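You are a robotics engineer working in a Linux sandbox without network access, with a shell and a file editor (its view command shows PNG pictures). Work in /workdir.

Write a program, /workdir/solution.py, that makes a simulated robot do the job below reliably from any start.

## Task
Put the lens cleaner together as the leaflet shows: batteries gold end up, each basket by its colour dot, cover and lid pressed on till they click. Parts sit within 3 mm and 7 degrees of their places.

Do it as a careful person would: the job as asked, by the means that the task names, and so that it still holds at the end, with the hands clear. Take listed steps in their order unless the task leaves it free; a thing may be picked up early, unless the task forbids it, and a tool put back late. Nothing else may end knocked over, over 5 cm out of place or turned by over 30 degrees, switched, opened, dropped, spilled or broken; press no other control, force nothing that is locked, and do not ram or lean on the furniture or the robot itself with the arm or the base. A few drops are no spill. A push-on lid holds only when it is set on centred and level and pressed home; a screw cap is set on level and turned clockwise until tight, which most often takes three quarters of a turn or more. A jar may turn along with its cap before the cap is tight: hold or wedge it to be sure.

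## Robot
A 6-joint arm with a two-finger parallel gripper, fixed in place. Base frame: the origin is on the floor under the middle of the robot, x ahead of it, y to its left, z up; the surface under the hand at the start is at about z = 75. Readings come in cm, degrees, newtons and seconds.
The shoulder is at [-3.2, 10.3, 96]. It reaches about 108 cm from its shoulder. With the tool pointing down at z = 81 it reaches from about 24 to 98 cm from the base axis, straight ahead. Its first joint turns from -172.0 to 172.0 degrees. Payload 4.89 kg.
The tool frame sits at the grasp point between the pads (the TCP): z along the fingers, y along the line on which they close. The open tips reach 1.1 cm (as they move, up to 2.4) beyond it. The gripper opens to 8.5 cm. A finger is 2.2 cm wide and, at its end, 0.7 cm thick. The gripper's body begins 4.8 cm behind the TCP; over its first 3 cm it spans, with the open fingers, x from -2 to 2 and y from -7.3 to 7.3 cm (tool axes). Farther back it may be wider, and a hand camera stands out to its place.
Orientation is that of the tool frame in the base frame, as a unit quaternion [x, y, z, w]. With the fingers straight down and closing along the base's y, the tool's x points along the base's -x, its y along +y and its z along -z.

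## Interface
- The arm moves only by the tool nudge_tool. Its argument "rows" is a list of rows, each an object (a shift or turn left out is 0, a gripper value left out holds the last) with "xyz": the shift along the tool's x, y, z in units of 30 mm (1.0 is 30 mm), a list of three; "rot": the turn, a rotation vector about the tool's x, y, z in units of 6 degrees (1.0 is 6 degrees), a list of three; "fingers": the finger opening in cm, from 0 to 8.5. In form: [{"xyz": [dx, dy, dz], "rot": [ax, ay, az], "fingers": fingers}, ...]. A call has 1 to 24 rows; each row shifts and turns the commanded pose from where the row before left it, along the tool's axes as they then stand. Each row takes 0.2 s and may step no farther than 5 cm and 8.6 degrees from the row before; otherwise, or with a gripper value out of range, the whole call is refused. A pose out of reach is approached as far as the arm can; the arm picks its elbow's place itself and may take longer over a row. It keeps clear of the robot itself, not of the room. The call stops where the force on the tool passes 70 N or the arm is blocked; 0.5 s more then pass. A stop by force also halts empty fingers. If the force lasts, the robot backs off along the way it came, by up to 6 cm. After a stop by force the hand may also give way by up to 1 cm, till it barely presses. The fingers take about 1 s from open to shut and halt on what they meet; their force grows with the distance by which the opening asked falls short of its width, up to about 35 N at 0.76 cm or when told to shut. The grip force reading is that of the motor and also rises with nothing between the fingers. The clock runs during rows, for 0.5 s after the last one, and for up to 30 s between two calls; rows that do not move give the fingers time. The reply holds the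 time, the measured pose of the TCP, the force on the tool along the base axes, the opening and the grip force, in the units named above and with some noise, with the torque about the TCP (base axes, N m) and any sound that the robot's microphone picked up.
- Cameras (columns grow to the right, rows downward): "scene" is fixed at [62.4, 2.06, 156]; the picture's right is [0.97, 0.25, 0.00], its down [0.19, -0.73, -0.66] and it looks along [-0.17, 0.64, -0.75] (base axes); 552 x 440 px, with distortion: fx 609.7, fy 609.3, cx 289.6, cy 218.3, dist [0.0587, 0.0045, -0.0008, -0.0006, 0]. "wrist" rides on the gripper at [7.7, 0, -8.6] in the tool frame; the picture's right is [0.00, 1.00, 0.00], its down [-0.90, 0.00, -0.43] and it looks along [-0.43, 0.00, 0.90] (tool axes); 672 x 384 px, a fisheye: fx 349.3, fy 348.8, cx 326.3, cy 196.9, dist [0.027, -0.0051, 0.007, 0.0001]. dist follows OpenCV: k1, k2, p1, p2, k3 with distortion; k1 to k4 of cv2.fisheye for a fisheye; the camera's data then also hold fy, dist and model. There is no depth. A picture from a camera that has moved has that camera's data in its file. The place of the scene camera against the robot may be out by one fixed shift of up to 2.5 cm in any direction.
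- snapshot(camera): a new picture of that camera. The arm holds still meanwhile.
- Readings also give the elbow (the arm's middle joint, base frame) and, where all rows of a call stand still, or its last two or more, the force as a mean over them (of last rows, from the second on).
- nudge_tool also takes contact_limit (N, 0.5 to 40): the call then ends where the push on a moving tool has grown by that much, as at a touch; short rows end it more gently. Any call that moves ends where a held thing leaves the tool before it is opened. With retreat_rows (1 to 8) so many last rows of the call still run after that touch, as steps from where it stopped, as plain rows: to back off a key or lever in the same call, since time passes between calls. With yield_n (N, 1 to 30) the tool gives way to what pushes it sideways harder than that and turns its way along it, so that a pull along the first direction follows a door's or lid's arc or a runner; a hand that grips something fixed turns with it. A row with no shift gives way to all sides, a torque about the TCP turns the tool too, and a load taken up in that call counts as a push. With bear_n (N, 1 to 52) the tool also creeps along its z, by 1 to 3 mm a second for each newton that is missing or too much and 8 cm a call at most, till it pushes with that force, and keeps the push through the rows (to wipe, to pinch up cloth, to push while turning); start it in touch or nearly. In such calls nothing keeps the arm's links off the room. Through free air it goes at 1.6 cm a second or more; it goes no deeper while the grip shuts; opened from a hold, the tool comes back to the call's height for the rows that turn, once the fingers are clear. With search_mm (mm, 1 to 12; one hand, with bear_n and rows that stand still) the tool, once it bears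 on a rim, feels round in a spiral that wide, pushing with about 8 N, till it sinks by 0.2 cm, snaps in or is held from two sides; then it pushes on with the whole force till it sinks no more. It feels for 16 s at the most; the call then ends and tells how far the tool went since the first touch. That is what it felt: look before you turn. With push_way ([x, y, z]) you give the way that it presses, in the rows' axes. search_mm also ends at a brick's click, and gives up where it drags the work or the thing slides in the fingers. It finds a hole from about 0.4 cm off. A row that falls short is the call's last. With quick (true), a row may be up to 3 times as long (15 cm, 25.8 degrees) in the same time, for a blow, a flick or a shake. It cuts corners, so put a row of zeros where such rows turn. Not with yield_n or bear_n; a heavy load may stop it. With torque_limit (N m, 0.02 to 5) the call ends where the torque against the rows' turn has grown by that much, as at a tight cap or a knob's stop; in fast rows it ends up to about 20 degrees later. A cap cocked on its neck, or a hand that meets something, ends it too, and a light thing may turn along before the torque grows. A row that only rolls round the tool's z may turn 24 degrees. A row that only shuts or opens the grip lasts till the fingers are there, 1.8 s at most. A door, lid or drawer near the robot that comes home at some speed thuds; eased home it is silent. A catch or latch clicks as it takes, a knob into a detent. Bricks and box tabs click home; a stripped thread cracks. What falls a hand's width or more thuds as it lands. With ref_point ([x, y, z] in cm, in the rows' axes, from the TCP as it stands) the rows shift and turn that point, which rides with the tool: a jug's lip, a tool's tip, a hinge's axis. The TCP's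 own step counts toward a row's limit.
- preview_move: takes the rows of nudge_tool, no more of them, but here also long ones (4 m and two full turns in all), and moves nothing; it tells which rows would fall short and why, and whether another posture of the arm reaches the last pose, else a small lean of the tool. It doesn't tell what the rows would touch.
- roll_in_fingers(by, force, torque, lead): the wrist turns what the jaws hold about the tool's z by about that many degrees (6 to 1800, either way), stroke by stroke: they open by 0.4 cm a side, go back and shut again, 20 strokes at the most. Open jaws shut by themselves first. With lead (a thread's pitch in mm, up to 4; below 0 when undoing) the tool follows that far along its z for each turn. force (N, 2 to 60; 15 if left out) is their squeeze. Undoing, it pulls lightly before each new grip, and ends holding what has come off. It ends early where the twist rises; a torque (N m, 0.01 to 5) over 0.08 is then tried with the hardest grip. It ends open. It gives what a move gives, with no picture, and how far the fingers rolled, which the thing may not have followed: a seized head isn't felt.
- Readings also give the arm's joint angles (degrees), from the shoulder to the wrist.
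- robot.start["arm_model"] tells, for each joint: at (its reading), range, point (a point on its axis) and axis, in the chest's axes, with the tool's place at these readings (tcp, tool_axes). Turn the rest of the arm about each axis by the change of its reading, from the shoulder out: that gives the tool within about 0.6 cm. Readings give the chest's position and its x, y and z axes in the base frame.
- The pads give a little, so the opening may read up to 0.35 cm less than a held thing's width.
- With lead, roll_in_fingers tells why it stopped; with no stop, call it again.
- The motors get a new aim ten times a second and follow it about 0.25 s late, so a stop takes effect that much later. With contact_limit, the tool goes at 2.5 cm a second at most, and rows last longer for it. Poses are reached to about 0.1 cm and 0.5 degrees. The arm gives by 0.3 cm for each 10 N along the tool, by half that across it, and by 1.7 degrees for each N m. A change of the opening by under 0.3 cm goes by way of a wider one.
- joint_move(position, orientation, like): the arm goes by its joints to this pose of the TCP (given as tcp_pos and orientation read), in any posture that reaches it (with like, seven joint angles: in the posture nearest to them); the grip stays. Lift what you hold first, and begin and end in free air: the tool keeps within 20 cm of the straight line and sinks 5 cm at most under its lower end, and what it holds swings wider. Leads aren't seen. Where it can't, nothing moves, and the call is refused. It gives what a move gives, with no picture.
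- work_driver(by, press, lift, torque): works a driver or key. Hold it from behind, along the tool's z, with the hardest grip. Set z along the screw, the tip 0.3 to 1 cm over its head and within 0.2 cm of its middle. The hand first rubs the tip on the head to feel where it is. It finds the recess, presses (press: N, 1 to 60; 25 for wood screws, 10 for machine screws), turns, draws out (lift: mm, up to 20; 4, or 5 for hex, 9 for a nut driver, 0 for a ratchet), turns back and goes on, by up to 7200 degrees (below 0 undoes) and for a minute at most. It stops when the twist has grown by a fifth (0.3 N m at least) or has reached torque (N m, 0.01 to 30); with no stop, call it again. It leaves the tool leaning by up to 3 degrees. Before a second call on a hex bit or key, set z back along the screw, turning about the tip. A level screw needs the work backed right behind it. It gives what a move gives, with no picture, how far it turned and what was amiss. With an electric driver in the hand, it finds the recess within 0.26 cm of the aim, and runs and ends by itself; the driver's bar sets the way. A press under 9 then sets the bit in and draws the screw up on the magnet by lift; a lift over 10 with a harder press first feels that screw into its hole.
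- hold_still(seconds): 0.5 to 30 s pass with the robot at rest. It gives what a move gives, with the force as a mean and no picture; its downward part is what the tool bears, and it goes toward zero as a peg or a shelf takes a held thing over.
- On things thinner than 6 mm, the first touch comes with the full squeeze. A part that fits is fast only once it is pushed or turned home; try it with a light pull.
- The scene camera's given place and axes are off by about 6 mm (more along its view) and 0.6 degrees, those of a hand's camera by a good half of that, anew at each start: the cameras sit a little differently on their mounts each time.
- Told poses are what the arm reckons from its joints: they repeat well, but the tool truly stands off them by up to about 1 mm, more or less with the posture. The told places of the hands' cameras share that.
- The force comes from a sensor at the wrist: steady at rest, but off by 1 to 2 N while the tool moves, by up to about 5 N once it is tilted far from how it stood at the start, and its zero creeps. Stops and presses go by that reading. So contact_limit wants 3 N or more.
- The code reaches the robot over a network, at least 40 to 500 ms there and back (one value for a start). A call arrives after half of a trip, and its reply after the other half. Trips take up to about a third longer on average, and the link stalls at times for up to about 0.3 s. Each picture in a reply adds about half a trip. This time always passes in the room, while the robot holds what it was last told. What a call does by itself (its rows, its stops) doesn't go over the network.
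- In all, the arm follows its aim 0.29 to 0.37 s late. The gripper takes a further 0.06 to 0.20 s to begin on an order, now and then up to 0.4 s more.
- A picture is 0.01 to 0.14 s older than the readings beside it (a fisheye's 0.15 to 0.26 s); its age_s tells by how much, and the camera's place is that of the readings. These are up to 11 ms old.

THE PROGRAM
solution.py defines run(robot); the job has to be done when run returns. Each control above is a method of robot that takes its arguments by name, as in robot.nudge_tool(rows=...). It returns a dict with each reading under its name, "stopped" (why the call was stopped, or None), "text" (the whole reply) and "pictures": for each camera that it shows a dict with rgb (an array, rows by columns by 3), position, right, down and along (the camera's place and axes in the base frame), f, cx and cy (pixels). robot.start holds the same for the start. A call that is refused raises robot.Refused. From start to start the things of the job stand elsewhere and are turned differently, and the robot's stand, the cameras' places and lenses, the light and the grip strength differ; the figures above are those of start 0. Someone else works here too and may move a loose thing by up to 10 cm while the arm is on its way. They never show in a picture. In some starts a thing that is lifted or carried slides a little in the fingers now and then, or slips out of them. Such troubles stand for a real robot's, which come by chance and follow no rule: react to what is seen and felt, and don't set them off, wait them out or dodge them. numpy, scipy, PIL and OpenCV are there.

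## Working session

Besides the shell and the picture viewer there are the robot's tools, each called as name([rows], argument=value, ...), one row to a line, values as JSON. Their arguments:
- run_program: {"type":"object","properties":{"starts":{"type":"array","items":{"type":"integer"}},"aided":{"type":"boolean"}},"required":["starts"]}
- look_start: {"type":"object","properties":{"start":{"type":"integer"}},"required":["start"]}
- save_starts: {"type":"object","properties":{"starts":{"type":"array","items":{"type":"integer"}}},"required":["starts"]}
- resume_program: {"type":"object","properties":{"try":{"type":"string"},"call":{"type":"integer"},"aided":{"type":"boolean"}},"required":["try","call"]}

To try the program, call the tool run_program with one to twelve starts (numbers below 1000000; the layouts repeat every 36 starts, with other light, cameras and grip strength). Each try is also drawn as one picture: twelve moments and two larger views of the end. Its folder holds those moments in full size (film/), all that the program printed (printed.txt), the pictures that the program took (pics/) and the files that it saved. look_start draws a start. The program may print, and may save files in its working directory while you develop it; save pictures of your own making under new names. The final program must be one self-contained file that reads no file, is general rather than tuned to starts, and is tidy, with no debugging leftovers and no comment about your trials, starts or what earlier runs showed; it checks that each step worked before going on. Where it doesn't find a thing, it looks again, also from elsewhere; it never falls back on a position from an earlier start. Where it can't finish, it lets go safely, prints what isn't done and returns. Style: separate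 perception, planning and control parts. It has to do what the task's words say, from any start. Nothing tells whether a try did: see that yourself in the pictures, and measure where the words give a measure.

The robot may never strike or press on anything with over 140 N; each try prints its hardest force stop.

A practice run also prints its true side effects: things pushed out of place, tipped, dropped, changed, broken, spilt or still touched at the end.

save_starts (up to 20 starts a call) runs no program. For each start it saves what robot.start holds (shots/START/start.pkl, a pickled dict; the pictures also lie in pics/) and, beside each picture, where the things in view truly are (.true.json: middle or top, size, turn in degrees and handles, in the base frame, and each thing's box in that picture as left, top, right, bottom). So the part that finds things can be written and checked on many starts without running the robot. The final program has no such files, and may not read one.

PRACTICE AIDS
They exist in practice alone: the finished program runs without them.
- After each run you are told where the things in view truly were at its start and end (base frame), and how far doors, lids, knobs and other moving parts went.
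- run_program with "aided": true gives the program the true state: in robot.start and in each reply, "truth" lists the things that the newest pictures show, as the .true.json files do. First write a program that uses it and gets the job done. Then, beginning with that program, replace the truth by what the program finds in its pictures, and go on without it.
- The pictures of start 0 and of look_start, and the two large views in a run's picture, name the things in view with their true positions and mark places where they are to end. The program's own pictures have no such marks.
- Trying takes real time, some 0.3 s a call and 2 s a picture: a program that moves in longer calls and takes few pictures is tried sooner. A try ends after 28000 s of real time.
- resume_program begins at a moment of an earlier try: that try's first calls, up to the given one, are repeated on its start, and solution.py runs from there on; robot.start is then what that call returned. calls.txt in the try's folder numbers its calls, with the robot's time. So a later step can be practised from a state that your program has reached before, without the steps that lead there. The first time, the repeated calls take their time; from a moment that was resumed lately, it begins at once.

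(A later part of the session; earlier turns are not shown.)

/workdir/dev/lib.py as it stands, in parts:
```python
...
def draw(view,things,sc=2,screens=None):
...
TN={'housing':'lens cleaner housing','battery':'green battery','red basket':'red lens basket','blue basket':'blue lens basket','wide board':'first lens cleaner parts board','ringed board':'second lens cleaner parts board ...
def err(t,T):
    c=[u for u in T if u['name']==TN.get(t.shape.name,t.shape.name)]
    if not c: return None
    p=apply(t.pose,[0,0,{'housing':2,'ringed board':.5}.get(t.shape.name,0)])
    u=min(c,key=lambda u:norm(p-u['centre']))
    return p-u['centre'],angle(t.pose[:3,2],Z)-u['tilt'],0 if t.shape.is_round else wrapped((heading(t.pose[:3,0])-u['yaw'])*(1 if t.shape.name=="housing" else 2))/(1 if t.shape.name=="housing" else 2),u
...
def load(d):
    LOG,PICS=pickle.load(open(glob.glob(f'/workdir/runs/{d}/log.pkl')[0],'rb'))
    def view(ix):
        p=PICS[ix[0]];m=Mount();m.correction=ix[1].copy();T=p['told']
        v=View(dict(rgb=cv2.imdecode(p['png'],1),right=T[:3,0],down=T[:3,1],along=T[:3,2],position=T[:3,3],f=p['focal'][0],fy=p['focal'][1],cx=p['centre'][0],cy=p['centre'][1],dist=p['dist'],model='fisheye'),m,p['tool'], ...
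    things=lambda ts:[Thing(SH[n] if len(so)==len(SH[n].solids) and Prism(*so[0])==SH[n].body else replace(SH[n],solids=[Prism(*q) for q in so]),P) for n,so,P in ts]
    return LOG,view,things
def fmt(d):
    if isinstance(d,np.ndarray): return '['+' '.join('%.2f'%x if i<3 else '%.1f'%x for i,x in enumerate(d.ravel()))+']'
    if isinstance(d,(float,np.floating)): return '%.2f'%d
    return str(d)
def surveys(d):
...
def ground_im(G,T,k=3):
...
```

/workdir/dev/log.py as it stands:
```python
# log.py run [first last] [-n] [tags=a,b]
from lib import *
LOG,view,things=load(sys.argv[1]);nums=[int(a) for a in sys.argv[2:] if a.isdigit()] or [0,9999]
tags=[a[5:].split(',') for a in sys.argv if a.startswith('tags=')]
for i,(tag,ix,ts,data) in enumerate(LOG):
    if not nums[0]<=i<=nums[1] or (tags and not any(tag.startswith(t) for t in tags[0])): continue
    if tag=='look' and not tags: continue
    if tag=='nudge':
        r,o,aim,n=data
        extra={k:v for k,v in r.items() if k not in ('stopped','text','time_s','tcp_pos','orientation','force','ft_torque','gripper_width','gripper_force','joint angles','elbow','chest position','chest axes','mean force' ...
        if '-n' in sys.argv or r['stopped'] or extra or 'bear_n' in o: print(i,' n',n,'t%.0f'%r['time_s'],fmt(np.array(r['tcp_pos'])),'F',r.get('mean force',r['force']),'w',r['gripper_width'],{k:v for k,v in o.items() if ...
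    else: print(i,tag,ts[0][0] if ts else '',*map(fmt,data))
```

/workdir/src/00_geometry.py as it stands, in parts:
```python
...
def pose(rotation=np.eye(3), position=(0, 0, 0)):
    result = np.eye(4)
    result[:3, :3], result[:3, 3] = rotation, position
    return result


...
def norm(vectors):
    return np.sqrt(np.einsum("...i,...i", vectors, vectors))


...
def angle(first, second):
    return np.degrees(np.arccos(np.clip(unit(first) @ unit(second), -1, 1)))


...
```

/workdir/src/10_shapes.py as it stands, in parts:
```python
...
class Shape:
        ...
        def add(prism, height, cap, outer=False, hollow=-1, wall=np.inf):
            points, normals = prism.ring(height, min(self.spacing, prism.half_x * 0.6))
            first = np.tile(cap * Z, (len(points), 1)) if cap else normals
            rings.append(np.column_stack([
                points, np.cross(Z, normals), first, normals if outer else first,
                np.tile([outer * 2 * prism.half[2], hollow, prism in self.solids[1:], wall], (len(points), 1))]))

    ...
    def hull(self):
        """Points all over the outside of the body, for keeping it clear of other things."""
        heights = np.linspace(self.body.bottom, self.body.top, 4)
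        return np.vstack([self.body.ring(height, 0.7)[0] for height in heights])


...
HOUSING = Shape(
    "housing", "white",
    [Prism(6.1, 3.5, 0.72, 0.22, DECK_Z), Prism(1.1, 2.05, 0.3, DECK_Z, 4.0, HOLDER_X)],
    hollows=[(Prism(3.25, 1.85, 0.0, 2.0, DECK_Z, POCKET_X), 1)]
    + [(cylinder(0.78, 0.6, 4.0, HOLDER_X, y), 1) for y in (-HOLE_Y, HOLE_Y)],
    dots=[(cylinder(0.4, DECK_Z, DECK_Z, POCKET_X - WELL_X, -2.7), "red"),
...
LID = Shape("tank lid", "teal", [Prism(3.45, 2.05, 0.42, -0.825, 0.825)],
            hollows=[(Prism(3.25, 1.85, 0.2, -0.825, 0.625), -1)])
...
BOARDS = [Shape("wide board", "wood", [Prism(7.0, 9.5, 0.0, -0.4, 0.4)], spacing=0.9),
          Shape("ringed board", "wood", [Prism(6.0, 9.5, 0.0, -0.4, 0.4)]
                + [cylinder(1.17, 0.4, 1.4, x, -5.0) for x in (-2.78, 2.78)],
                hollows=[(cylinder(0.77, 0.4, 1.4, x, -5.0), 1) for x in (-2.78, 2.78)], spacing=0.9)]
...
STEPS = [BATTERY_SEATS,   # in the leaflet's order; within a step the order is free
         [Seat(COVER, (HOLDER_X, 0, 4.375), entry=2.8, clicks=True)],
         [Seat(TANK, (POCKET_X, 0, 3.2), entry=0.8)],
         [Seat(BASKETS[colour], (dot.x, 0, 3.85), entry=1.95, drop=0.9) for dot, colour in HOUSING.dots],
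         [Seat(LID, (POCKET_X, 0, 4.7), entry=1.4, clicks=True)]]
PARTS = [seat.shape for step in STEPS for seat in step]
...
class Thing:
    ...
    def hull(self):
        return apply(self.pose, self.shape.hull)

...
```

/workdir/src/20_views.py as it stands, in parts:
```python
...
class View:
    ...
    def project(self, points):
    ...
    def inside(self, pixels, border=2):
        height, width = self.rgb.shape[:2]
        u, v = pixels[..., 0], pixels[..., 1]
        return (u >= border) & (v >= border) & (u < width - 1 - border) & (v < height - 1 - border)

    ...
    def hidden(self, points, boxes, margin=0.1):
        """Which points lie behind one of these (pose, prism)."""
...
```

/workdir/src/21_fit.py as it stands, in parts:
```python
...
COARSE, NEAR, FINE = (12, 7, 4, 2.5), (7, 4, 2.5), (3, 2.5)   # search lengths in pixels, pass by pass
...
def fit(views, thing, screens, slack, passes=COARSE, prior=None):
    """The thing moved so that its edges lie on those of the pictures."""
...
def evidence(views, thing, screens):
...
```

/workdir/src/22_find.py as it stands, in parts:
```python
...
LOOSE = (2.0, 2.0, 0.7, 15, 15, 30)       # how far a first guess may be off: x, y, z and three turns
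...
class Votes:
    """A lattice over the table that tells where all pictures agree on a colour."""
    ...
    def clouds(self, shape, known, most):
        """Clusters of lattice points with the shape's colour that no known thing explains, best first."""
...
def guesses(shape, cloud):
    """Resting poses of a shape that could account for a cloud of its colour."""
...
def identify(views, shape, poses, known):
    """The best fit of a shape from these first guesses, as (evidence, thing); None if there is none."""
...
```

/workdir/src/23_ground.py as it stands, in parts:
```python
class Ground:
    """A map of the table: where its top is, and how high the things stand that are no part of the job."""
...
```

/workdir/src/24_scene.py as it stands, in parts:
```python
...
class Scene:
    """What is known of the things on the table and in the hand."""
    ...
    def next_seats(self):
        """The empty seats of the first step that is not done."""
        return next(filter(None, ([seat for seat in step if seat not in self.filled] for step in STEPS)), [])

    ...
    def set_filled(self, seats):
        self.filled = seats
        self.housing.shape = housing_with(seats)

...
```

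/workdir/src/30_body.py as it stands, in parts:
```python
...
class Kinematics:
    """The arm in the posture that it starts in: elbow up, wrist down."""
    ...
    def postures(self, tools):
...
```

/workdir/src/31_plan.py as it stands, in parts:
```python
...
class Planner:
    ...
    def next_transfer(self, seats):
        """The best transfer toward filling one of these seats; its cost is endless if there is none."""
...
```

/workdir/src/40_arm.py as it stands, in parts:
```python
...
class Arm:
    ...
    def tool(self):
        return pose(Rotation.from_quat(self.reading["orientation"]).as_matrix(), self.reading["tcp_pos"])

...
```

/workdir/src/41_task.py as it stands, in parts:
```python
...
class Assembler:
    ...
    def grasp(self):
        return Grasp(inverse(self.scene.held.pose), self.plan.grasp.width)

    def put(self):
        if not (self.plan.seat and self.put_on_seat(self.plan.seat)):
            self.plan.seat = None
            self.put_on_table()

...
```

run_program(starts=[14,21,23,15,25,27,28,31], aided=true)

```text
start 14: the program ran to its end; ended at 365 s after 167 calls; force stops 0; side effects: none; picture: runs/010_start14/film.png
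truly, at the start (base frame, cm): lens cleaner housing middle [65.7, 54.2, 77.0], turned 25.0 degrees; green battery middle [69.6, 46.4, 77.5], turned -83.0 degrees; green battery middle [51.8, 51.9, 77.5], turned -23.0 degrees; rinsing tank middle [78.9, 60.0, 76.2], turned -141.0 degrees; red lens basket middle [47.6, 68.9, 77.2], turned 148.0 degrees; blue lens basket middle [58.8, 57.1, 76.2], turned 46.0 degrees; battery cover middle [82.7, 45.9, 77.4], turned -61.0 degrees; tank lid middle [58.0, 76.1, 76.6], turned 138.0 degrees
truly, at the end (base frame, cm): lens cleaner housing middle [65.8, 54.3, 77.0], turned 25.0 degrees; rinsing tank middle [63.9, 53.4, 78.2], turned -155.0 degrees; battery cover middle [69.2, 55.9, 79.4], turned 25.0 degrees; tank lid middle [63.9, 53.4, 79.7], turned 25.0 degrees; first lens cleaner parts board middle [57.4, 69.1, 75.4], turned -47.0 degrees; second lens cleaner parts board middle [76.1, 39.1, 75.9], turned -63.0 degrees; lens cleaner leaflet middle [81.4, 82.5, 88.3], turned -45.0 degrees; screw pump middle [99.3, 43.3, 86.5], turned -38.0 degrees; lens solution bottle middle [99.3, 43.3, 85.6], turned -38.0 degrees; funnel middle [54.5, 86.9, 78.1], turned -5.0 degrees; blue flip lid middle [101.4, 65.4, 83.7], turned to -0.0 degrees (shut 0.0, open 150.0); blue-capped travel bottle middle [101.4, 65.4, 79.0], turned -35.0 degrees
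truly, parts that move: pump head slides from 0 (shut) to 13 (open) mm: -0 at the start, -0 to -0 on the way, -0 at the end; blue flip lid turns from 0 (shut) to 150 (open) degrees: -0 at the start, -0 to -0 on the way, -0 at the end; blue flip lid turns from 0 (shut) to 150 (open) degrees: -0 at the start, -0 to -0 on the way, -0 at the end; blue flip lid turns from 0 (shut) to 150 (open) degrees: -0 at the start, -0 to -0 on the way, -0 at the end; top desk drawer slides from 0 (shut) to 390 (open) mm: 0 at the start, 0 to 0 on the way, 0 at the end; pink flip lid turns from 0 (shut) to 150 (open) degrees: -0 at the start, -0 to -0 on the way, -0 at the end
Setback: the blue basket slipped out of the fingers.
The lens cleaner is put together.

start 21: the program ran to its end; ended at 289 s after 139 calls; force stops 0; side effects: none; picture: runs/010_start21/film.png
truly, at the start (base frame, cm): lens cleaner housing middle [58.5, 49.3, 77.0], turned 35.0 degrees; green battery middle [83.8, 36.7, 77.5], turned 115.0 degrees; green battery middle [63.1, 26.3, 77.5], turned 7.0 degrees; rinsing tank middle [66.4, 59.1, 76.2], turned 26.0 degrees; red lens basket middle [44.9, 71.6, 76.3], turned -131.0 degrees; blue lens basket middle [43.4, 55.3, 77.2], turned 42.0 degrees; battery cover middle [74.4, 45.2, 77.4], turned -98.0 degrees; tank lid middle [58.8, 65.3, 76.6], turned -175.0 degrees; second lens cleaner parts board middle [70.0, 38.1, 75.9], turned -39.0 degrees
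truly, at the end (base frame, cm): lens cleaner housing middle [58.5, 49.2, 77.0], turned 35.0 degrees; rinsing tank middle [56.8, 48.0, 78.2], turned 35.0 degrees; battery cover middle [61.6, 51.4, 79.4], turned -145.0 degrees; tank lid middle [56.8, 48.0, 79.7], turned -145.0 degrees; first lens cleaner parts board middle [49.6, 61.4, 75.4], turned -45.0 degrees; second lens cleaner parts board middle [70.0, 38.1, 75.9], turned -39.0 degrees; lens cleaner leaflet middle [74.1, 74.2, 88.3], turned -42.0 degrees; pump head middle [92.0, 36.3, 99.8], slid to -0.0 (shut 0.0, open 1.3); screw pump middle [92.2, 36.2, 86.5], turned -38.0 degrees; funnel middle [47.4, 79.8, 78.1], turned -5.0 degrees; lens solution bottle middle [92.2, 36.2, 85.6], turned -38.0 degrees; blue flip lid middle [94.3, 58.3, 83.7], turned to -0.0 degrees (shut 0.0, open 150.0); bottle cap middle [94.3, 58.3, 82.4], turned -35.0 degrees; blue-capped travel bottle middle [94.3, 58.3, 79.0], turned -35.0 degrees; blue flip lid middle [99.3, 54.6, 83.7], turned to -0.0 degrees (shut 0.0, open 150.0)
truly, parts that move: pump head slides from 0 (shut) to 13 (open) mm: -0 at the start, -0 to -0 on the way, -0 at the end; blue flip lid turns from 0 (shut) to 150 (open) degrees: -0 at the start, -0 to -0 on the way, -0 at the end; blue flip lid turns from 0 (shut) to 150 (open) degrees: -0 at the start, -0 to -0 on the way, -0 at the end; blue flip lid turns from 0 (shut) to 150 (open) degrees: -0 at the start, -0 to -0 on the way, -0 at the end; pink flip lid turns from 0 (shut) to 150 (open) degrees: -0 at the start, -0 to -0 on the way, -0 at the end
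The lens cleaner is put together.

start 23: the program ran to its end; ended at 333 s after 135 calls; force stops 0; side effects: none; picture: runs/010_start23/film.png
truly, at the start (base frame, cm): lens cleaner housing middle [59.5, 54.4, 77.0], turned -47.0 degrees; green battery middle [73.9, 55.5, 77.5], turned 109.0 degrees; green battery middle [65.7, 38.0, 78.3], turned 124.0 degrees; rinsing tank middle [51.4, 45.4, 76.2], turned 119.0 degrees; red lens basket middle [38.1, 57.4, 76.7], turned 81.0 degrees; blue lens basket middle [48.1, 53.5, 76.2], turned -135.0 degrees; battery cover middle [74.4, 42.0, 77.4], turned 34.0 degrees; tank lid middle [46.7, 70.1, 76.6], turned 65.0 degrees; second lens cleaner parts board middle [68.8, 37.6, 75.9], turned -45.0 degrees
truly, at the end (base frame, cm): lens cleaner housing middle [59.7, 54.5, 77.0], turned -46.0 degrees; rinsing tank middle [58.3, 56.1, 78.2], turned -46.0 degrees; battery cover middle [62.3, 51.8, 79.4], turned 134.0 degrees; tank lid middle [58.3, 56.1, 79.7], turned -46.0 degrees; first lens cleaner parts board middle [46.0, 64.7, 75.4], turned -52.0 degrees; lens cleaner leaflet middle [67.3, 81.2, 88.3], turned -43.0 degrees; second lens cleaner parts board middle [68.8, 37.6, 75.9], turned -45.0 degrees; pump head middle [88.5, 39.9, 99.8], slid to -0.0 (shut 0.0, open 1.3); screw pump middle [88.7, 39.7, 86.5], turned -38.0 degrees; lens solution bottle middle [88.7, 39.7, 85.6], turned -38.0 degrees; funnel middle [43.9, 83.4, 78.1], turned -5.0 degrees; blue-capped travel bottle middle [90.8, 61.8, 79.0], turned -35.0 degrees; blue-capped travel bottle middle [95.7, 58.1, 79.0], turned -70.0 degrees
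truly, parts that move: pump head slides from 0 (shut) to 13 (open) mm: -0 at the start, -0 to -0 on the way, -0 at the end; blue flip lid turns from 0 (shut) to 150 (open) degrees: -0 at the start, -0 to -0 on the way, -0 at the end; blue flip lid turns from 0 (shut) to 150 (open) degrees: -0 at the start, -0 to -0 on the way, -0 at the end; blue flip lid turns from 0 (shut) to 150 (open) degrees: -0 at the start, -0 to -0 on the way, -0 at the end; top desk drawer slides from 0 (shut) to 390 (open) mm: 0 at the start, 0 to 0 on the way, 0 at the end; middle desk drawer slides from 0 (shut) to 390 (open) mm: 0 at the start, 0 to 0 on the way, 0 at the end
The lens cleaner is put together.

start 15: the program ran to its end; ended at 358 s after 150 calls; force stops 0; side effects: none; picture: runs/010_start15/film.png
truly, at the start (base frame, cm): lens cleaner housing middle [44.3, 53.6, 77.0], turned -147.0 degrees; green battery middle [55.1, 68.0, 77.5], turned 47.0 degrees; green battery middle [55.3, 52.5, 75.7], turned -141.0 degrees; rinsing tank middle [36.1, 65.7, 77.0], turned -161.0 degrees; red lens basket middle [41.2, 83.3, 77.2], turned 77.0 degrees; blue lens basket middle [47.8, 70.3, 77.2], turned -47.0 degrees; battery cover middle [63.2, 48.0, 77.4], turned -171.0 degrees; tank lid middle [51.3, 74.8, 76.6], turned -69.0 degrees; first lens cleaner parts board middle [41.9, 73.1, 75.4], turned -37.0 degrees; second lens cleaner parts board middle [63.3, 47.0, 75.9], turned -51.0 degrees
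truly, at the end (base frame, cm): lens cleaner housing middle [43.9, 53.3, 77.0], turned -148.0 degrees; rinsing tank middle [45.7, 54.4, 78.2], turned -148.0 degrees; battery cover middle [40.7, 51.3, 79.4], turned -148.0 degrees; tank lid middle [45.7, 54.4, 79.7], turned -148.0 degrees; second lens cleaner parts board middle [63.3, 47.0, 75.9], turned -51.0 degrees; first lens cleaner parts board middle [41.9, 73.1, 75.4], turned -37.0 degrees; lens solution bottle middle [81.6, 46.8, 85.6], turned -38.0 degrees; lens cleaner leaflet middle [65.3, 87.3, 88.3], turned -40.0 degrees; funnel middle [36.8, 90.5, 78.1], turned -5.0 degrees; blue flip lid middle [83.6, 68.9, 83.7], turned to -0.0 degrees (shut 0.0, open 150.0); bottle cap middle [83.7, 68.9, 82.4], turned -35.0 degrees; blue-capped travel bottle middle [83.7, 68.9, 79.0], turned -35.0 degrees
truly, parts that move: blue flip lid turns from 0 (shut) to 150 (open) degrees: -0 at the start, -0 to -0 on the way, -0 at the end; blue flip lid turns from 0 (shut) to 150 (open) degrees: -0 at the start, -0 to -0 on the way, -0 at the end; pump head slides from 0 (shut) to 13 (open) mm: -0 at the start, -0 to -0 on the way, -0 at the end; pink flip lid turns from 0 (shut) to 150 (open) degrees: -0 at the start, -0 to -0 on the way, -0 at the end; blue flip lid turns from 0 (shut) to 150 (open) degrees: -0 at the start, -0 to -0 on the way, -0 at the end
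The lens cleaner is put together.

start 25: the program ran to its end; ended at 304 s after 146 calls; force stops 0; side effects: none; picture: runs/010_start25/film.png
truly, at the start (base frame, cm): lens cleaner housing middle [67.2, 53.9, 77.0], turned -128.0 degrees; green battery middle [63.8, 62.2, 77.5], turned 65.0 degrees; green battery middle [56.3, 39.0, 77.5], turned -131.0 degrees; rinsing tank middle [49.1, 40.8, 76.2], turned 156.0 degrees; red lens basket middle [39.9, 59.0, 77.2], turned 76.0 degrees; blue lens basket middle [60.4, 57.9, 76.2], turned 50.0 degrees; battery cover middle [82.0, 41.5, 77.1], turned -66.0 degrees; tank lid middle [55.9, 67.2, 76.6], turned 81.0 degrees
truly, at the end (base frame, cm): lens cleaner housing middle [67.2, 53.9, 77.0], turned -129.0 degrees; rinsing tank middle [68.5, 55.6, 78.2], turned -129.0 degrees; battery cover middle [64.9, 50.9, 79.4], turned -129.0 degrees; tank lid middle [68.5, 55.6, 79.7], turned 51.0 degrees; lens cleaner leaflet middle [74.1, 76.7, 88.3], turned -47.0 degrees; second lens cleaner parts board middle [71.3, 40.7, 75.9], turned -46.0 degrees; first lens cleaner parts board middle [49.6, 61.4, 75.4], turned -45.0 degrees; pump head middle [92.0, 36.3, 99.8], slid to -0.0 (shut 0.0, open 1.3); screw pump middle [92.2, 36.2, 86.5], turned -38.0 degrees; blue-capped travel bottle middle [94.3, 58.3, 79.0], turned -35.0 degrees; lens solution bottle middle [92.2, 36.2, 85.6], turned -38.0 degrees; blue flip lid middle [99.3, 54.6, 83.7], turned to -0.0 degrees (shut 0.0, open 150.0); bottle cap middle [99.3, 54.6, 82.4], turned -70.0 degrees; blue-capped travel bottle middle [99.3, 54.6, 79.0], turned -70.0 degrees; funnel middle [47.4, 79.8, 78.1], turned -5.0 degrees
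truly, parts that move: pump head slides from 0 (shut) to 13 (open) mm: -0 at the start, -0 to -0 on the way, -0 at the end; pink flip lid turns from 0 (shut) to 150 (open) degrees: -0 at the start, -0 to -0 on the way, -0 at the end; blue flip lid turns from 0 (shut) to 150 (open) degrees: -0 at the start, -0 to -0 on the way, -0 at the end; blue flip lid turns from 0 (shut) to 150 (open) degrees: -0 at the start, -0 to -0 on the way, -0 at the end; blue flip lid turns from 0 (shut) to 150 (open) degrees: -0 at the start, -0 to -0 on the way, -0 at the end
The lens cleaner is put together.

start 27: the program ran to its end; ended at 290 s after 131 calls; force stops 0; side effects: none; picture: runs/010_start27/film.png
truly, at the start (base frame, cm): lens cleaner housing middle [87.5, 23.0, 77.0], turned 68.0 degrees; green battery middle [89.4, 45.0, 77.5], turned 41.0 degrees; green battery middle [73.5, 54.5, 77.5], turned 111.0 degrees; rinsing tank middle [60.7, 44.6, 76.2], turned -70.0 degrees; red lens basket middle [44.1, 63.9, 76.2], turned -127.0 degrees; blue lens basket middle [51.5, 56.2, 77.2], turned -70.0 degrees; battery cover middle [79.2, 45.7, 77.4], turned -154.0 degrees; tank lid middle [64.2, 66.2, 76.6], turned 130.0 degrees
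truly, at the end (base frame, cm): lens cleaner housing middle [87.4, 22.9, 77.0], turned 68.0 degrees; rinsing tank middle [86.6, 21.0, 78.2], turned -112.0 degrees; battery cover middle [88.8, 26.5, 79.4], turned -112.0 degrees; tank lid middle [86.6, 21.0, 79.7], turned -112.0 degrees; pump head middle [99.1, 36.3, 99.8], slid to -0.0 (shut 0.0, open 1.3); screw pump middle [99.3, 36.2, 86.5], turned -38.0 degrees; lens solution bottle middle [99.3, 36.2, 85.6], turned -38.0 degrees; second lens cleaner parts board middle [75.9, 38.3, 75.9], turned -64.0 degrees; blue flip lid middle [106.3, 54.6, 83.7], turned to -0.0 degrees (shut 0.0, open 150.0); bottle cap middle [106.3, 54.6, 82.4], turned -70.0 degrees; blue flip lid middle [101.4, 58.3, 83.7], turned to -0.0 degrees (shut 0.0, open 150.0); bottle cap middle [101.4, 58.3, 82.4], turned -35.0 degrees; blue-capped travel bottle middle [106.3, 54.6, 79.0], turned -70.0 degrees; blue-capped travel bottle middle [101.4, 58.3, 79.0], turned -35.0 degrees
truly, parts that move: pump head slides from 0 (shut) to 13 (open) mm: -0 at the start, -0 to -0 on the way, -0 at the end; blue flip lid turns from 0 (shut) to 150 (open) degrees: -0 at the start, -0 to -0 on the way, -0 at the end; blue flip lid turns from 0 (shut) to 150 (open) degrees: -0 at the start, -0 to -0 on the way, -0 at the end; blue flip lid turns from 0 (shut) to 150 (open) degrees: -0 at the start, -0 to -0 on the way, -0 at the end; top desk drawer slides from 0 (shut) to 390 (open) mm: 0 at the start, 0 to 0 on the way, 0 at the end
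The lens cleaner is put together.

start 28: the program ran to its end; ended at 358 s after 163 calls; force stops 0; side effects: none; picture: runs/010_start28/film.png
truly, at the start (base frame, cm): lens cleaner housing middle [65.2, 53.9, 77.0], turned -108.0 degrees; green battery middle [86.9, 41.3, 77.5], turned 150.0 degrees; green battery middle [76.7, 56.5, 77.5], turned -50.0 degrees; rinsing tank middle [57.1, 61.4, 77.0], turned 130.0 degrees; red lens basket middle [50.9, 77.3, 76.3], turned 46.0 degrees; blue lens basket middle [56.7, 71.7, 77.2], turned 0.0 degrees; battery cover middle [73.7, 46.2, 77.4], turned 11.0 degrees; tank lid middle [65.5, 74.8, 76.4], turned 159.0 degrees; second lens cleaner parts board middle [74.3, 42.2, 75.9], turned -45.0 degrees
truly, at the end (base frame, cm): lens cleaner housing middle [65.2, 53.9, 77.0], turned -108.0 degrees; rinsing tank middle [65.8, 55.9, 78.2], turned 72.0 degrees; battery cover middle [64.0, 50.3, 79.4], turned 72.0 degrees; tank lid middle [65.8, 55.9, 79.7], turned 72.0 degrees; first lens cleaner parts board middle [56.7, 68.4, 75.4], turned -45.0 degrees; second lens cleaner parts board middle [74.3, 42.2, 75.9], turned -45.0 degrees; lens cleaner leaflet middle [80.2, 81.6, 88.3], turned -46.0 degrees; lens solution bottle middle [99.3, 43.3, 85.6], turned -38.0 degrees; funnel middle [54.5, 86.9, 78.1], turned -5.0 degrees; blue flip lid middle [101.4, 65.4, 83.7], turned to -0.0 degrees (shut 0.0, open 150.0); bottle cap middle [101.4, 65.4, 82.4], turned -35.0 degrees; blue-capped travel bottle middle [101.4, 65.4, 79.0], turned -35.0 degrees; blue flip lid middle [106.3, 61.7, 83.7], turned to -0.0 degrees (shut 0.0, open 150.0); bottle cap middle [106.3, 61.7, 82.4], turned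 -70.0 degrees
truly, parts that move: pump head slides from 0 (shut) to 13 (open) mm: -0 at the start, -0 to -0 on the way, -0 at the end; blue flip lid turns from 0 (shut) to 150 (open) degrees: -0 at the start, -0 to -0 on the way, -0 at the end; blue flip lid turns from 0 (shut) to 150 (open) degrees: -0 at the start, -0 to -0 on the way, -0 at the end; blue flip lid turns from 0 (shut) to 150 (open) degrees: -0 at the start, -0 to -0 on the way, -0 at the end; pink flip lid turns from 0 (shut) to 150 (open) degrees: -0 at the start, -0 to -0 on the way, -0 at the end
Setback: the tank lid cannot be taken where it lies.
The lens cleaner is put together.

start 31: the program ran to its end; ended at 302 s after 140 calls; force stops 0; side effects: none; picture: runs/010_start31/film.png
truly, at the start (base frame, cm): lens cleaner housing middle [49.5, 58.1, 77.0], turned -130.0 degrees; green battery middle [55.1, 53.4, 77.5], turned 117.0 degrees; green battery middle [72.7, 58.5, 77.5], turned 159.0 degrees; rinsing tank middle [32.3, 53.1, 76.2], turned -42.0 degrees; red lens basket middle [36.6, 69.6, 77.2], turned 177.0 degrees; blue lens basket middle [39.6, 57.4, 76.3], turned 39.0 degrees; battery cover middle [56.1, 45.2, 77.4], turned -83.0 degrees; tank lid middle [41.6, 73.0, 76.6], turned -47.0 degrees
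truly, at the end (base frame, cm): lens cleaner housing middle [49.5, 58.1, 77.0], turned -131.0 degrees; rinsing tank middle [50.9, 59.7, 78.2], turned -131.0 degrees; battery cover middle [47.0, 55.2, 79.4], turned -131.0 degrees; tank lid middle [50.9, 59.7, 79.7], turned -131.0 degrees; first lens cleaner parts board middle [36.8, 68.6, 75.4], turned -47.0 degrees; lens cleaner leaflet middle [60.2, 82.8, 88.3], turned -46.0 degrees; second lens cleaner parts board middle [56.6, 42.6, 75.9], turned -45.0 degrees; screw pump middle [78.1, 43.3, 86.5], turned -38.0 degrees; lens solution bottle middle [78.1, 43.3, 85.6], turned -38.0 degrees; blue-capped travel bottle middle [80.2, 65.4, 79.0], turned -35.0 degrees; blue flip lid middle [85.1, 61.7, 83.7], turned to -0.0 degrees (shut 0.0, open 150.0); bottle cap middle [85.1, 61.7, 82.4], turned -70.0 degrees; funnel middle [33.3, 86.9, 78.1], turned -5.0 degrees; blue-capped travel bottle middle [85.1, 61.7, 79.0], turned -70.0 degrees
truly, parts that move: pump head slides from 0 (shut) to 13 (open) mm: -0 at the start, -0 to -0 on the way, -0 at the end; blue flip lid turns from 0 (shut) to 150 (open) degrees: -0 at the start, -0 to -0 on the way, -0 at the end; blue flip lid turns from 0 (shut) to 150 (open) degrees: -0 at the start, -0 to -0 on the way, -0 at the end; blue flip lid turns from 0 (shut) to 150 (open) degrees: -0 at the start, -0 to -0 on the way, -0 at the end; pink flip lid turns from 0 (shut) to 150 (open) degrees: -0 at the start, -0 to -0 on the way, -0 at the end
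The lens cleaner is put together.
```

```bash
cd /workdir && python dev/sum.py '010_*'
```

```text
010_start14 | 17 green -0.1 | 35 green 0.1 | 54 slate held1(0.4 0) 0.0 | 75 mint 0.0 | 93 red -0.1 | 112 blue>T c16 t29/65 STOP118(the held thing left the  z85) !!119 ped out of the fingers | 137 blue>T c59 t38/55 | 152 blue -0.0 | 170 teal>T c6 t8/8 held1(0.3 0) | 184 teal held2(0.5 1) 0.2
010_start15 | 17 green 3.0 -0.1 | 42 green c8 t25/65 low49:0.38 low52:0.40 | 60 green 3.2 3.1 S(0.64 -0.0) | 88 slate 0.1 | 109 mint held2(0.2 1) -0.0 | 127 blue 1.0 0.0 | 152 red -0.1 | 170 teal 0.5
010_start21 survey13-['battery']-2 | 30 green 0.0 | 48 green 0.0 | 66 slate 0.0 | 87 mint held2(0.1 1) -0.0 | 105 blue 0.0 | 123 red c11 t25/65 0.1 | 143 teal c7 t0/0 0.6 nosnap nosnap
010_start23 | 17 green 0.1 | 35 green -0.1 | 53 slate 1.3 1.2 STOP71(it sank and bears again, z82) S(0.19 0.0) | 84 mint 0.1 | 103 red held2(0.1 3) -0.0 | 122 blue c9 t35/55 -0.0 | 141 teal 0.6 nosnap nosnap STOP166(the held thing left the  z83)
010_start25 | 17 green 0.0 | 35 green 3.0 3.1 STOP53(it sank and bears again, z82) S(0.12 0.0) | 63 slate 1.3 1.3 STOP82(it sank and bears again, z81) S(0.18 0.1) | 95 mint -0.0 | 113 red 0.0 | 132 blue>T c10 t25/65 | 147 blue -0.0 | 165 teal 0.1
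010_start27 | 17 green 0.0 | 35 green 2.5 -0.0 | 60 slate held2(0.1 0) 0.0 | 81 mint 0.9 0.7 STOP99(it sank and bears again, z81) S(0.20 0.1) | 109 blue 0.0 | 127 red c7 t25/65 0.0 | 147 teal 0.2
010_start28 | 17 green -0.0 | 35 green 0.1 | 53 slate 1.3 0.1 | 81 mint 0.0 | 99 blue 0.1 | 118 red>T c16 t29/65 | 133 red -0.0 !!148 be taken where it lies | 166 teal>T c17 t35/45 | 181 teal 0.5
010_start31 | 17 green 0.1 | 35 green -0.0 | 53 slate 0.1 | 74 mint held2(0.2 1) -0.0 | 92 red 0.9 -0.0 | 117 blue>T c14 t29/65 | 132 blue 1.1 0.1 | 157 teal 0.2
```

```bash
cd /workdir && python dev/log.py 010_start21 143 200 -n | cut -c1-170; python dev/log.py 010_start23 141 200 -n | cut -c1-170;  python dev/log.py 010_start15 178 200 -n | cut -c1-170
```

```text
143 plan  tank lid True 6.81 4.10 0.12 0.09
144  n 11 t251 [56.08 65.09 78.71] F [0.29, -0.45, 0.93] w 6.12 {'contact_limit': 6.0}  
145  n 3 t253 [56.08 65.09 78.72] F [0.28, -0.33, 0.99] w 4.08   
146 gripped tank lid [0.03 -0.02 0.00 0.1 0.6 -0.1] (0.75, 0.79, 0.99, 70)
147  n 5 t255 [56.06 65.09 81.72] F [-0.27, -0.35, 0.05] w 4.08   
148  n 12 t258 [54.54 46.55 84.14] F [-0.06, -0.28, 0.88] w 4.08   
149 held0 tank lid [-0.00 0.00 0.00 0.0 0.0 -0.0] [0.71 0.74 0.77]
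150 confirm housing [-0.05 -0.14 -0.00 -0.1 0.0 -0.3] (0.78, 0.81, 0.98, 91)
151  n 3 t260 [54.50 46.35 83.55] F [-0.43, -0.46, 1.0] w 4.08   
152  n 13 t262 [54.51 46.37 82.32] F [0.2, -0.8, 1.7] w 4.08 {'contact_limit': 6.0}  row 10: TOUCH 
153 lowered  [0.05 -0.04 0.62 0.1 -0.1 0.1] 0.00
154  n 7 t264 [54.51 46.43 82.14] F [-1.27, -2.63, 13.0] w 4.08 {'bear_n': 16.0}  
155  n 4 t266 [54.53 46.46 82.16] F [-0.33, -0.68, 5.96] w 4.08   
156 pressed  [0.07 0.05 0.46 0.3 0.0 0.1] 
157  n 7 t268 [54.56 46.39 80.78] F [-1.17, -2.58, 17.66] w 4.08 {'bear_n': 30.0}  
158  n 4 t269 [54.54 46.41 80.79] F [1.5, -1.56, 7.53] w 4.08   
159 pressed  [0.08 -0.00 -0.91 0.1 -0.1 0.1] 
160  n 3 t272 [54.52 46.41 80.80] F [0.09, -0.75, 1.04] w 5.04   
161  n 6 t274 [54.42 46.34 85.00] F [0.04, -0.46, 0.26] w 5.04   
162 confirm housing [0.05 0.03 0.01 -0.1 0.3 0.1] (0.74, 0.76, 0.96, 203)
163 seated tank lid [0.01 0.00 0.10 0.2 -0.1 -0.0] (0.86, 0.9, 0.99, 89)
164  n 9 t276 [56.89 48.09 87.34] F [-0.05, -0.69, 0.45] w 1.53   
165 confirm housing [-0.04 -0.00 0.00 -0.1 0.2 -0.2] (0.83, 0.85, 0.92, 144)
166  n 22 t282 [56.89 48.05 83.01] F [-0.1, -0.7, 0.8] w 1.53 {'contact_limit': 6.0}  row 21: TOUCH {'heard': 'snap'}
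167  n 7 t284 [56.90 48.04 82.89] F [-4.77, -4.08, 23.81] w 1.56 {'bear_n': 30.0}  
168  n 5 t285 [56.90 48.06 82.92] F [-2.68, -2.07, 12.0] w 1.53   
169  n 5 t287 [56.93 48.06 86.95] F [-0.28, -0.58, 0.36] w 1.53   
170 confirm housing [-0.00 -0.01 -0.00 0.2 0.0 0.2] (0.84, 0.87, 0.92, 139)
171 seated tank lid [0.01 -0.00 0.01 0.4 -0.2 0.1] (0.85, 0.9, 0.99, 66)
172  n 7 t289 [56.92 48.08 97.01] F [-0.33, -0.71, 0.82] w 1.53   
141 plan  tank lid True 1.55 4.10 0.20 0.60
142  n 11 t285 [46.68 70.08 78.68] F [0.18, 0.43, -0.01] w 6.17 {'contact_limit': 6.0}  
143  n 3 t287 [46.67 70.08 78.72] F [0.33, 0.45, 0.4] w 4.13   
144 gripped tank lid [-0.01 -0.01 0.01 0.0 0.3 -0.1] (0.71, 0.75, 0.99, 71)
145  n 5 t290 [46.65 70.07 81.73] F [0.1, 0.8, -0.2] w 4.13   
146  n 21 t295 [58.35 56.04 84.17] F [0.04, 0.62, -0.35] w 4.08   
147 held1 tank lid [-0.02 0.00 0.04 -0.0 0.1 0.0] [0.67 0.74 0.77]
148 confirm housing [0.02 0.07 -0.00 -0.1 -0.1 0.3] (0.83, 0.86, 0.93, 94)
149  n 3 t297 [58.36 56.10 83.53] F [0.27, 0.61, -0.03] w 4.08   
150  n 13 t300 [58.36 56.12 82.34] F [0.2, 1.0, 0.7] w 4.08 {'contact_limit': 6.0}  row 10: TOUCH 
151 lowered  [0.05 0.03 0.56 0.0 -0.0 0.0] 0.00
152  n 7 t302 [58.40 56.15 82.31] F [-1.88, -1.48, 13.64] w 4.08 {'bear_n': 16.0}  
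153  n 4 t304 [58.38 56.16 82.32] F [0.23, -0.5, 8.27] w 4.08   
154 pressed  [0.07 0.07 0.54 0.0 -0.0 0.0] 
155  n 7 t306 [58.44 56.23 81.85] F [-2.13, -0.53, 23.64] w 4.15 {'bear_n': 30.0}  
156  n 5 t308 [58.36 56.17 81.65] F [-0.81, -0.73, 9.89] w 4.15   
157 pressed  [0.05 0.08 -0.13 -0.0 -0.4 0.0] 
158  n 3 t311 [58.37 56.19 81.79] F [-0.09, 0.68, -0.08] w 5.04   
159  n 5 t313 [58.38 56.16 85.72] F [-0.21, 0.41, -0.57] w 5.04   
160 confirm housing [-0.00 -0.00 0.00 0.0 0.4 -0.2] (0.77, 0.78, 0.93, 186)
161 seated tank lid [0.02 0.00 0.07 -0.4 0.0 -0.1] (0.84, 0.87, 0.99, 89)
162  n 18 t318 [58.39 55.98 87.42] F [0.13, 0.64, -0.13] w 1.51   
163 confirm housing [-0.08 -0.01 0.00 -0.0 0.2 0.1] (0.73, 0.74, 0.92, 205)
164  n 22 t324 [58.36 55.99 83.03] F [0.2, 0.3, 0.0] w 1.51 {'contact_limit': 6.0}  row 21: TOUCH {'heard': 'snap'}
165  n 7 t327 [58.39 56.00 82.92] F [-4.57, -3.99, 24.48] w 1.39 {'bear_n': 30.0}  
166  n 5 t328 [58.40 55.99 82.97] F [-1.6, 0.1, 3.0] w 1.75   row 3: the held thing left the tool 
167  n 6 t331 [58.52 56.00 87.44] F [-0.13, 0.16, -0.36] w 1.51   
168 confirm housing [0.01 0.01 -0.01 0.1 -0.1 0.2] (0.78, 0.79, 0.92, 205)
169 seated tank lid [0.00 0.01 0.00 0.1 -0.4 0.2] (0.79, 0.83, 1.0, 86)
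170  n 6 t333 [58.49 55.96 97.02] F [-0.03, 0.18, 0.1] w 1.51   
178  n 3 t344 [45.72 54.45 83.52] F [-0.32, 0.19, 0.44] w 4.08   
179  n 13 t346 [45.75 54.44 82.27] F [-0.2, 0.3, 0.4] w 4.08 {'contact_limit': 6.0}  row 10: TOUCH 
180 lowered  [0.04 0.06 0.55 -0.4 0.2 -0.2] 0.00
181  n 7 t349 [45.76 54.44 81.78] F [-3.17, -3.04, 12.86] w 4.08 {'bear_n': 16.0}  {'heard': 'snap'}
182  n 4 t351 [45.75 54.44 81.78] F [-2.22, -1.79, 7.27] w 4.08   
183 pressed  [0.04 0.06 0.06 0.2 -0.3 -0.2] snap
184  n 3 t353 [45.76 54.44 81.79] F [-0.48, -0.23, 0.65] w 5.0   
185  n 5 t355 [45.74 54.41 85.98] F [-0.31, 0.1, -0.22] w 5.0   
186 confirm housing [0.02 -0.01 0.01 -0.2 -0.1 0.2] (0.77, 0.79, 0.9, 180)
187 seated tank lid [0.01 0.01 0.07 -0.3 0.3 -0.2] (0.85, 0.89, 0.99, 89)
188  n 7 t358 [45.73 54.41 97.00] F [-0.51, -0.08, 0.26] w 5.0   
```

```bash
cd /workdir && cat >> dev/lib.py <<'EOF'
def scene_at(d,idx,nfilled):
    """scene as of the last survey before log index idx, with the first nfilled seats filled"""
    i,W,T,c=[s for s in surveys(d) if s[0]<=idx][-1];sc=Scene();sc.housing=T[0];sc.boards=[t for t in T if t.shape in BOARDS];sc.ground=Ground(W,c,T)
    seats=[s for st in STEPS for s in st];sc.housing=Thing(HOUSING,T[0].pose);sc.set_filled(seats[:nfilled] if isinstance(nfilled,int) else [seats[k] for k in nfilled])
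    sc.loose=[t for t in T if t.shape in PARTS and t.shape in [s.shape for s in seats if s not in sc.filled]]
    K=Kinematics(pickle.load(open('/workdir/shots/%d/start.pkl'%(int(d.split('start')[1])%36),'rb')))
    return sc,Planner(K,sc),W
def pl(P,t):
    f=lambda r:'%.1f t%.0f r%.0f st%.1f'%(r.cost,angle(r.tool[:3,2],-Z),P.kinematics.postures(r.tool[None]).roll[0],P.kinematics.postures(r.tool[None]).stretch[0])
    return 'NONE' if t.part is None else ' '.join([t.part.shape.colour,'seat' if t.seat else 'REST','%.1f g%.1f w%.1f'%(t.cost,t.grasp.cost,t.grasp.width),'| pick',f(t.pick),'| put',f(t.put),str(t.put.part[:3,3].round()),'%.0f'%t.put.part[2,2]])
EOF
cat > dev/t9.py <<'EOF'
from lib import *
ims=[]
for d,i,n in (('010_start28',148,6),('010_start28',166,6),('010_start14',137,5)):
    sc,P,W=scene_at(d,i,n);t=P.next_transfer(sc.next_seats);p=[p for p in sc.loose if p.shape is sc.next_seats[0].shape][0]
    print(pl(P,t),p.position,p.pose[:3,2],p.pose[:3,0])
    ims.append(np.hstack([draw(W[4],sc.things,1),cv2.resize(ground_im(sc.ground,sum([w.truth for w in W],[]),3),(384,384))]))
cv2.imwrite('dev/a.png',np.vstack(ims[::2]))
EOF
python dev/t9.py
```

```text
NONE [ 37.811 114.698  79.402] [-0.9   -0.291  0.324] [-0.433  0.684 -0.587]
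teal REST 17.4 g0.7 w6.9 | pick 10.5 t35 r-24 st8.6 | put 1.5 t45 r13 st23.2 [55. 67. 77.] 1 [65.694 74.735 76.422] [0.138 0.143 0.98 ] [ 0.93  -0.36  -0.079]
blue REST 59.5 g4.2 w2.5 | pick 48.3 t38 r35 st5.8 | put 2.0 t55 r59 st10.9 [71. 47. 76.] 1 [72.771 75.111 76.199] [-0.985 -0.174  0.   ] [ 0.001 -0.004 -1.   ]
```

View /workdir/dev/a.png

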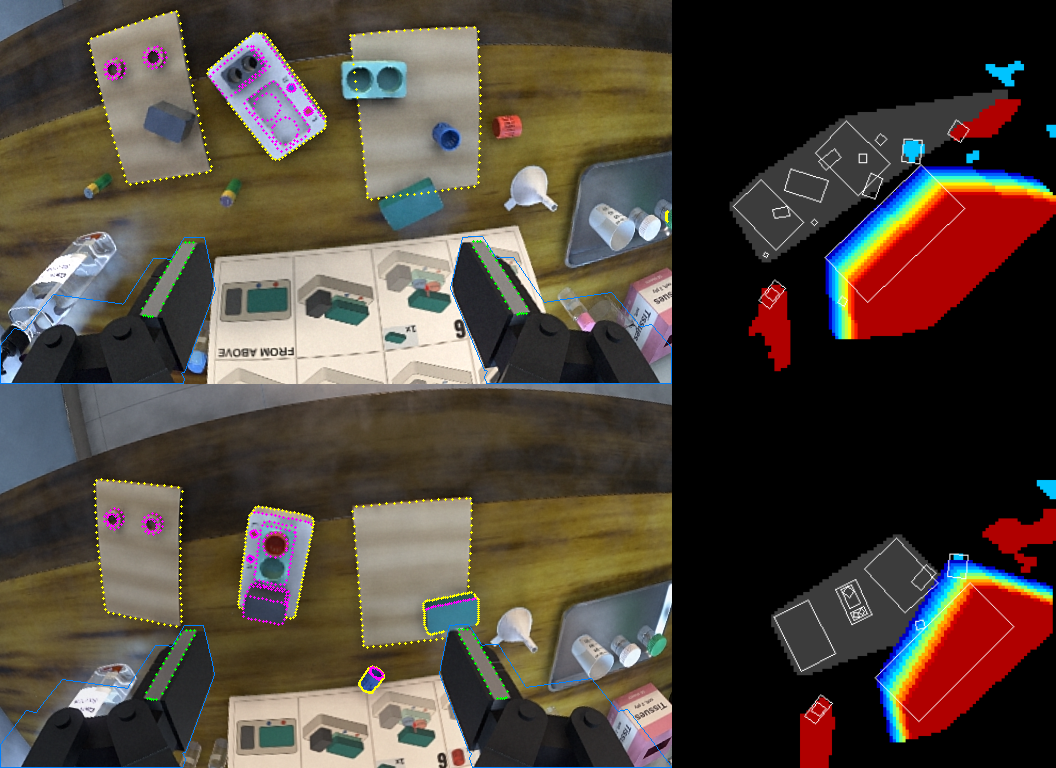

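```bash
cd /workdir && cat > dev/moves.py <<'EOF'
from lib import *
for d in sys.argv[1:]:
  for f in sorted(glob.glob(f'/workdir/runs/{d}')):
    LOG,PICS=pickle.load(open(f+'/log.pkl','rb'));seen={};touched=set();o=[]
    for i,l in enumerate(LOG):
        if l[0]=='plan': touched.add(TN.get(l[3][0],l[3][0]))
        if l[1] is None: continue
        for u in PICS[l[1][0]]['truth'] or []:
            n=u['name']
            if n in touched or 'centre' not in u or 'flip' in n or 'cap' in n: continue
            k=seen.setdefault(n,[]);c=np.array(u['centre'])
            if all(norm(c-q)>1 for q in k):
                if len(k)>=(2 if 'green' in n else 1): o.append('%d %s %s %s->%s tilt %s'%(i,l[0],n,k,c,u.get('tilt')))
                k.append(c)
    if o: print(f[14:],*o)
EOF
python dev/moves.py '00[89]_*' '010_*'; cat > dev/t9.py <<'EOF'
from lib import *
i,W,T,c=next(surveys('010_start28'));TT=sum([w.truth for w in W],[])
vo=Votes(W,c,50)
for cl in vo.clouds(LID,T[:1],12):
    o=identify(W,LID,guesses(LID,cl),T[:1]);print(cl.mean(0),len(cl),o and (o[0],round(o[0].score,2),err(o[1],TT)[:3]))
EOF
python dev/t9.py | sed 's/np.float64//g' | cut -c1-260
```

```text
008_start6 18 look screw pump [array([ 50.3, -49.8,  86.5])]->[ 47.8 -36.5  77.9] tilt 86 18 look pump head [array([ 50.5, -49.6,  99.8])]->[ 46.9 -23.2  78.7] tilt None 18 look lens solution bottle [array([ 50.3, -49.8,  85.6])]->[ 47.9 -37.3  77.8] tilt 86
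009_start4 151 held2 lens case lid [array([ 36.1, 101.8,  78.1])]->[ 30.8 106.4  78.1] tilt 0
010_start27 125 confirm lens case lid [array([ 43.1, 101.8,  78.1])]->[ 37.8 106.4  78.1] tilt 0
[65.329 73.795 77.841] 742 None
[87.277 69.05  78.322] 224 (Evidence(edges=(0.605995287261576), colour=(0.6395564172258914), samples=372), (0.47), (array([21.388, -6.323,  3.366]), (62.83618100179153), (-81.98374070084185)))
[56.535 61.332 77.629] 45 (Evidence(edges=(0.6550555820132474), colour=(0.9986387113853847), samples=288), (0.65), (array([ -8.027, -13.169,  -0.422]), (4.065135665030487), (-30.012749844746935)))
[ 38.548 113.579  78.695] 43 (Evidence(edges=(0.8261505307053134), colour=(0.8726063162783193), samples=116), (0.8), (array([-27.317,  38.573,   2.705]), (22.457569017790895), (-59.13447823098811)))
[82.757 78.487 79.614] 22 (Evidence(edges=(0.43431437907860526), colour=(0.6438130325852855), samples=269), (0.34), (array([17.142,  3.454,  1.947]), (96.67279268904706), (40.9996249152218)))
[ 37.479 118.454  75.933] 9 (Evidence(edges=(0.7231931718647383), colour=(0.9635303823192639), samples=39), (0.66), (array([-28.27 ,  41.862,   3.192]), (65.07849432993181), (-57.708106824387244)))
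```

```bash
cd /workdir && cat > dev/t9.py <<'EOF'
from lib import *
i,W,T,c=next(surveys('010_start28'));TT=sum([w.truth for w in W],[])
vo=Votes(W,c,50);cl=next(vo.clouds(LID,T[:1],12))
print([(round(z,1),int((cl[:,2]==z).sum()),cl[cl[:,2]==z].mean(0)[:2].round(1).tolist()) for z in np.unique(cl[:,2])])
m=cl.mean(0);V=sorted([v for v in W if v.inside(v.project(m),8)], key=lambda view: norm(view.eye - m) + 50 * view.hidden(m[None], view.hand)[0])[:4]
for g in guesses(LID,cl):
    t=fit(V,Thing(LID,g),[],LOOSE,COARSE[:3]);t2=fit(V,t,[],LOOSE,NEAR);print(fmt(err(t,TT)[0]),'%.2f'%evidence(V,t,[]).score,fmt(err(t2,TT)[0]),'%.2f %.2f'%(evidence(V,t2,[]).score,t2.hull[:,2].min()))
EOF
python dev/t9.py | sed 's/np.float64//g' | cut -c1-260
```

```text
[((75.7), 113, [66.0, 75.2]), ((76.4), 113, [65.7, 74.8]), ((77.1), 109, [65.5, 74.2]), ((77.8), 100, [65.3, 73.8]), ((78.5), 91, [65.1, 73.3]), ((79.2), 84, [64.9, 72.9]), ((79.9), 70, [64.8, 72.5]), ((80.6), 62, [64.6, 72.0])]
[0.29 0.06 -0.38] 0.65 [0.30 0.06 -0.32] 0.72 74.22
[0.10 -0.21 -0.42] 0.33 [0.36 -0.12 -0.06] 0.65 74.48
[0.32 0.09 -0.50] 0.63 [0.34 0.14 -0.60] 0.63 73.78
[0.22 -0.20 0.02] 0.47 [0.20 -0.29 0.18] 0.47 74.11
[0.18 -0.16 -0.07] 0.33 [0.28 -0.14 -0.14] 0.48 73.77
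[0.25 -0.22 0.02] 0.46 [0.21 -0.28 0.17] 0.47 74.11
[-1.65 -1.60 3.84] 0.38 [-1.58 -1.32 3.39] 0.40 76.21
[-1.32 -1.92 4.01] 0.32 [-1.72 -1.85 4.15] 0.36 76.94
[-1.77 -2.00 4.66] 0.30 [-1.69 -1.74 4.08] 0.35 76.87
```

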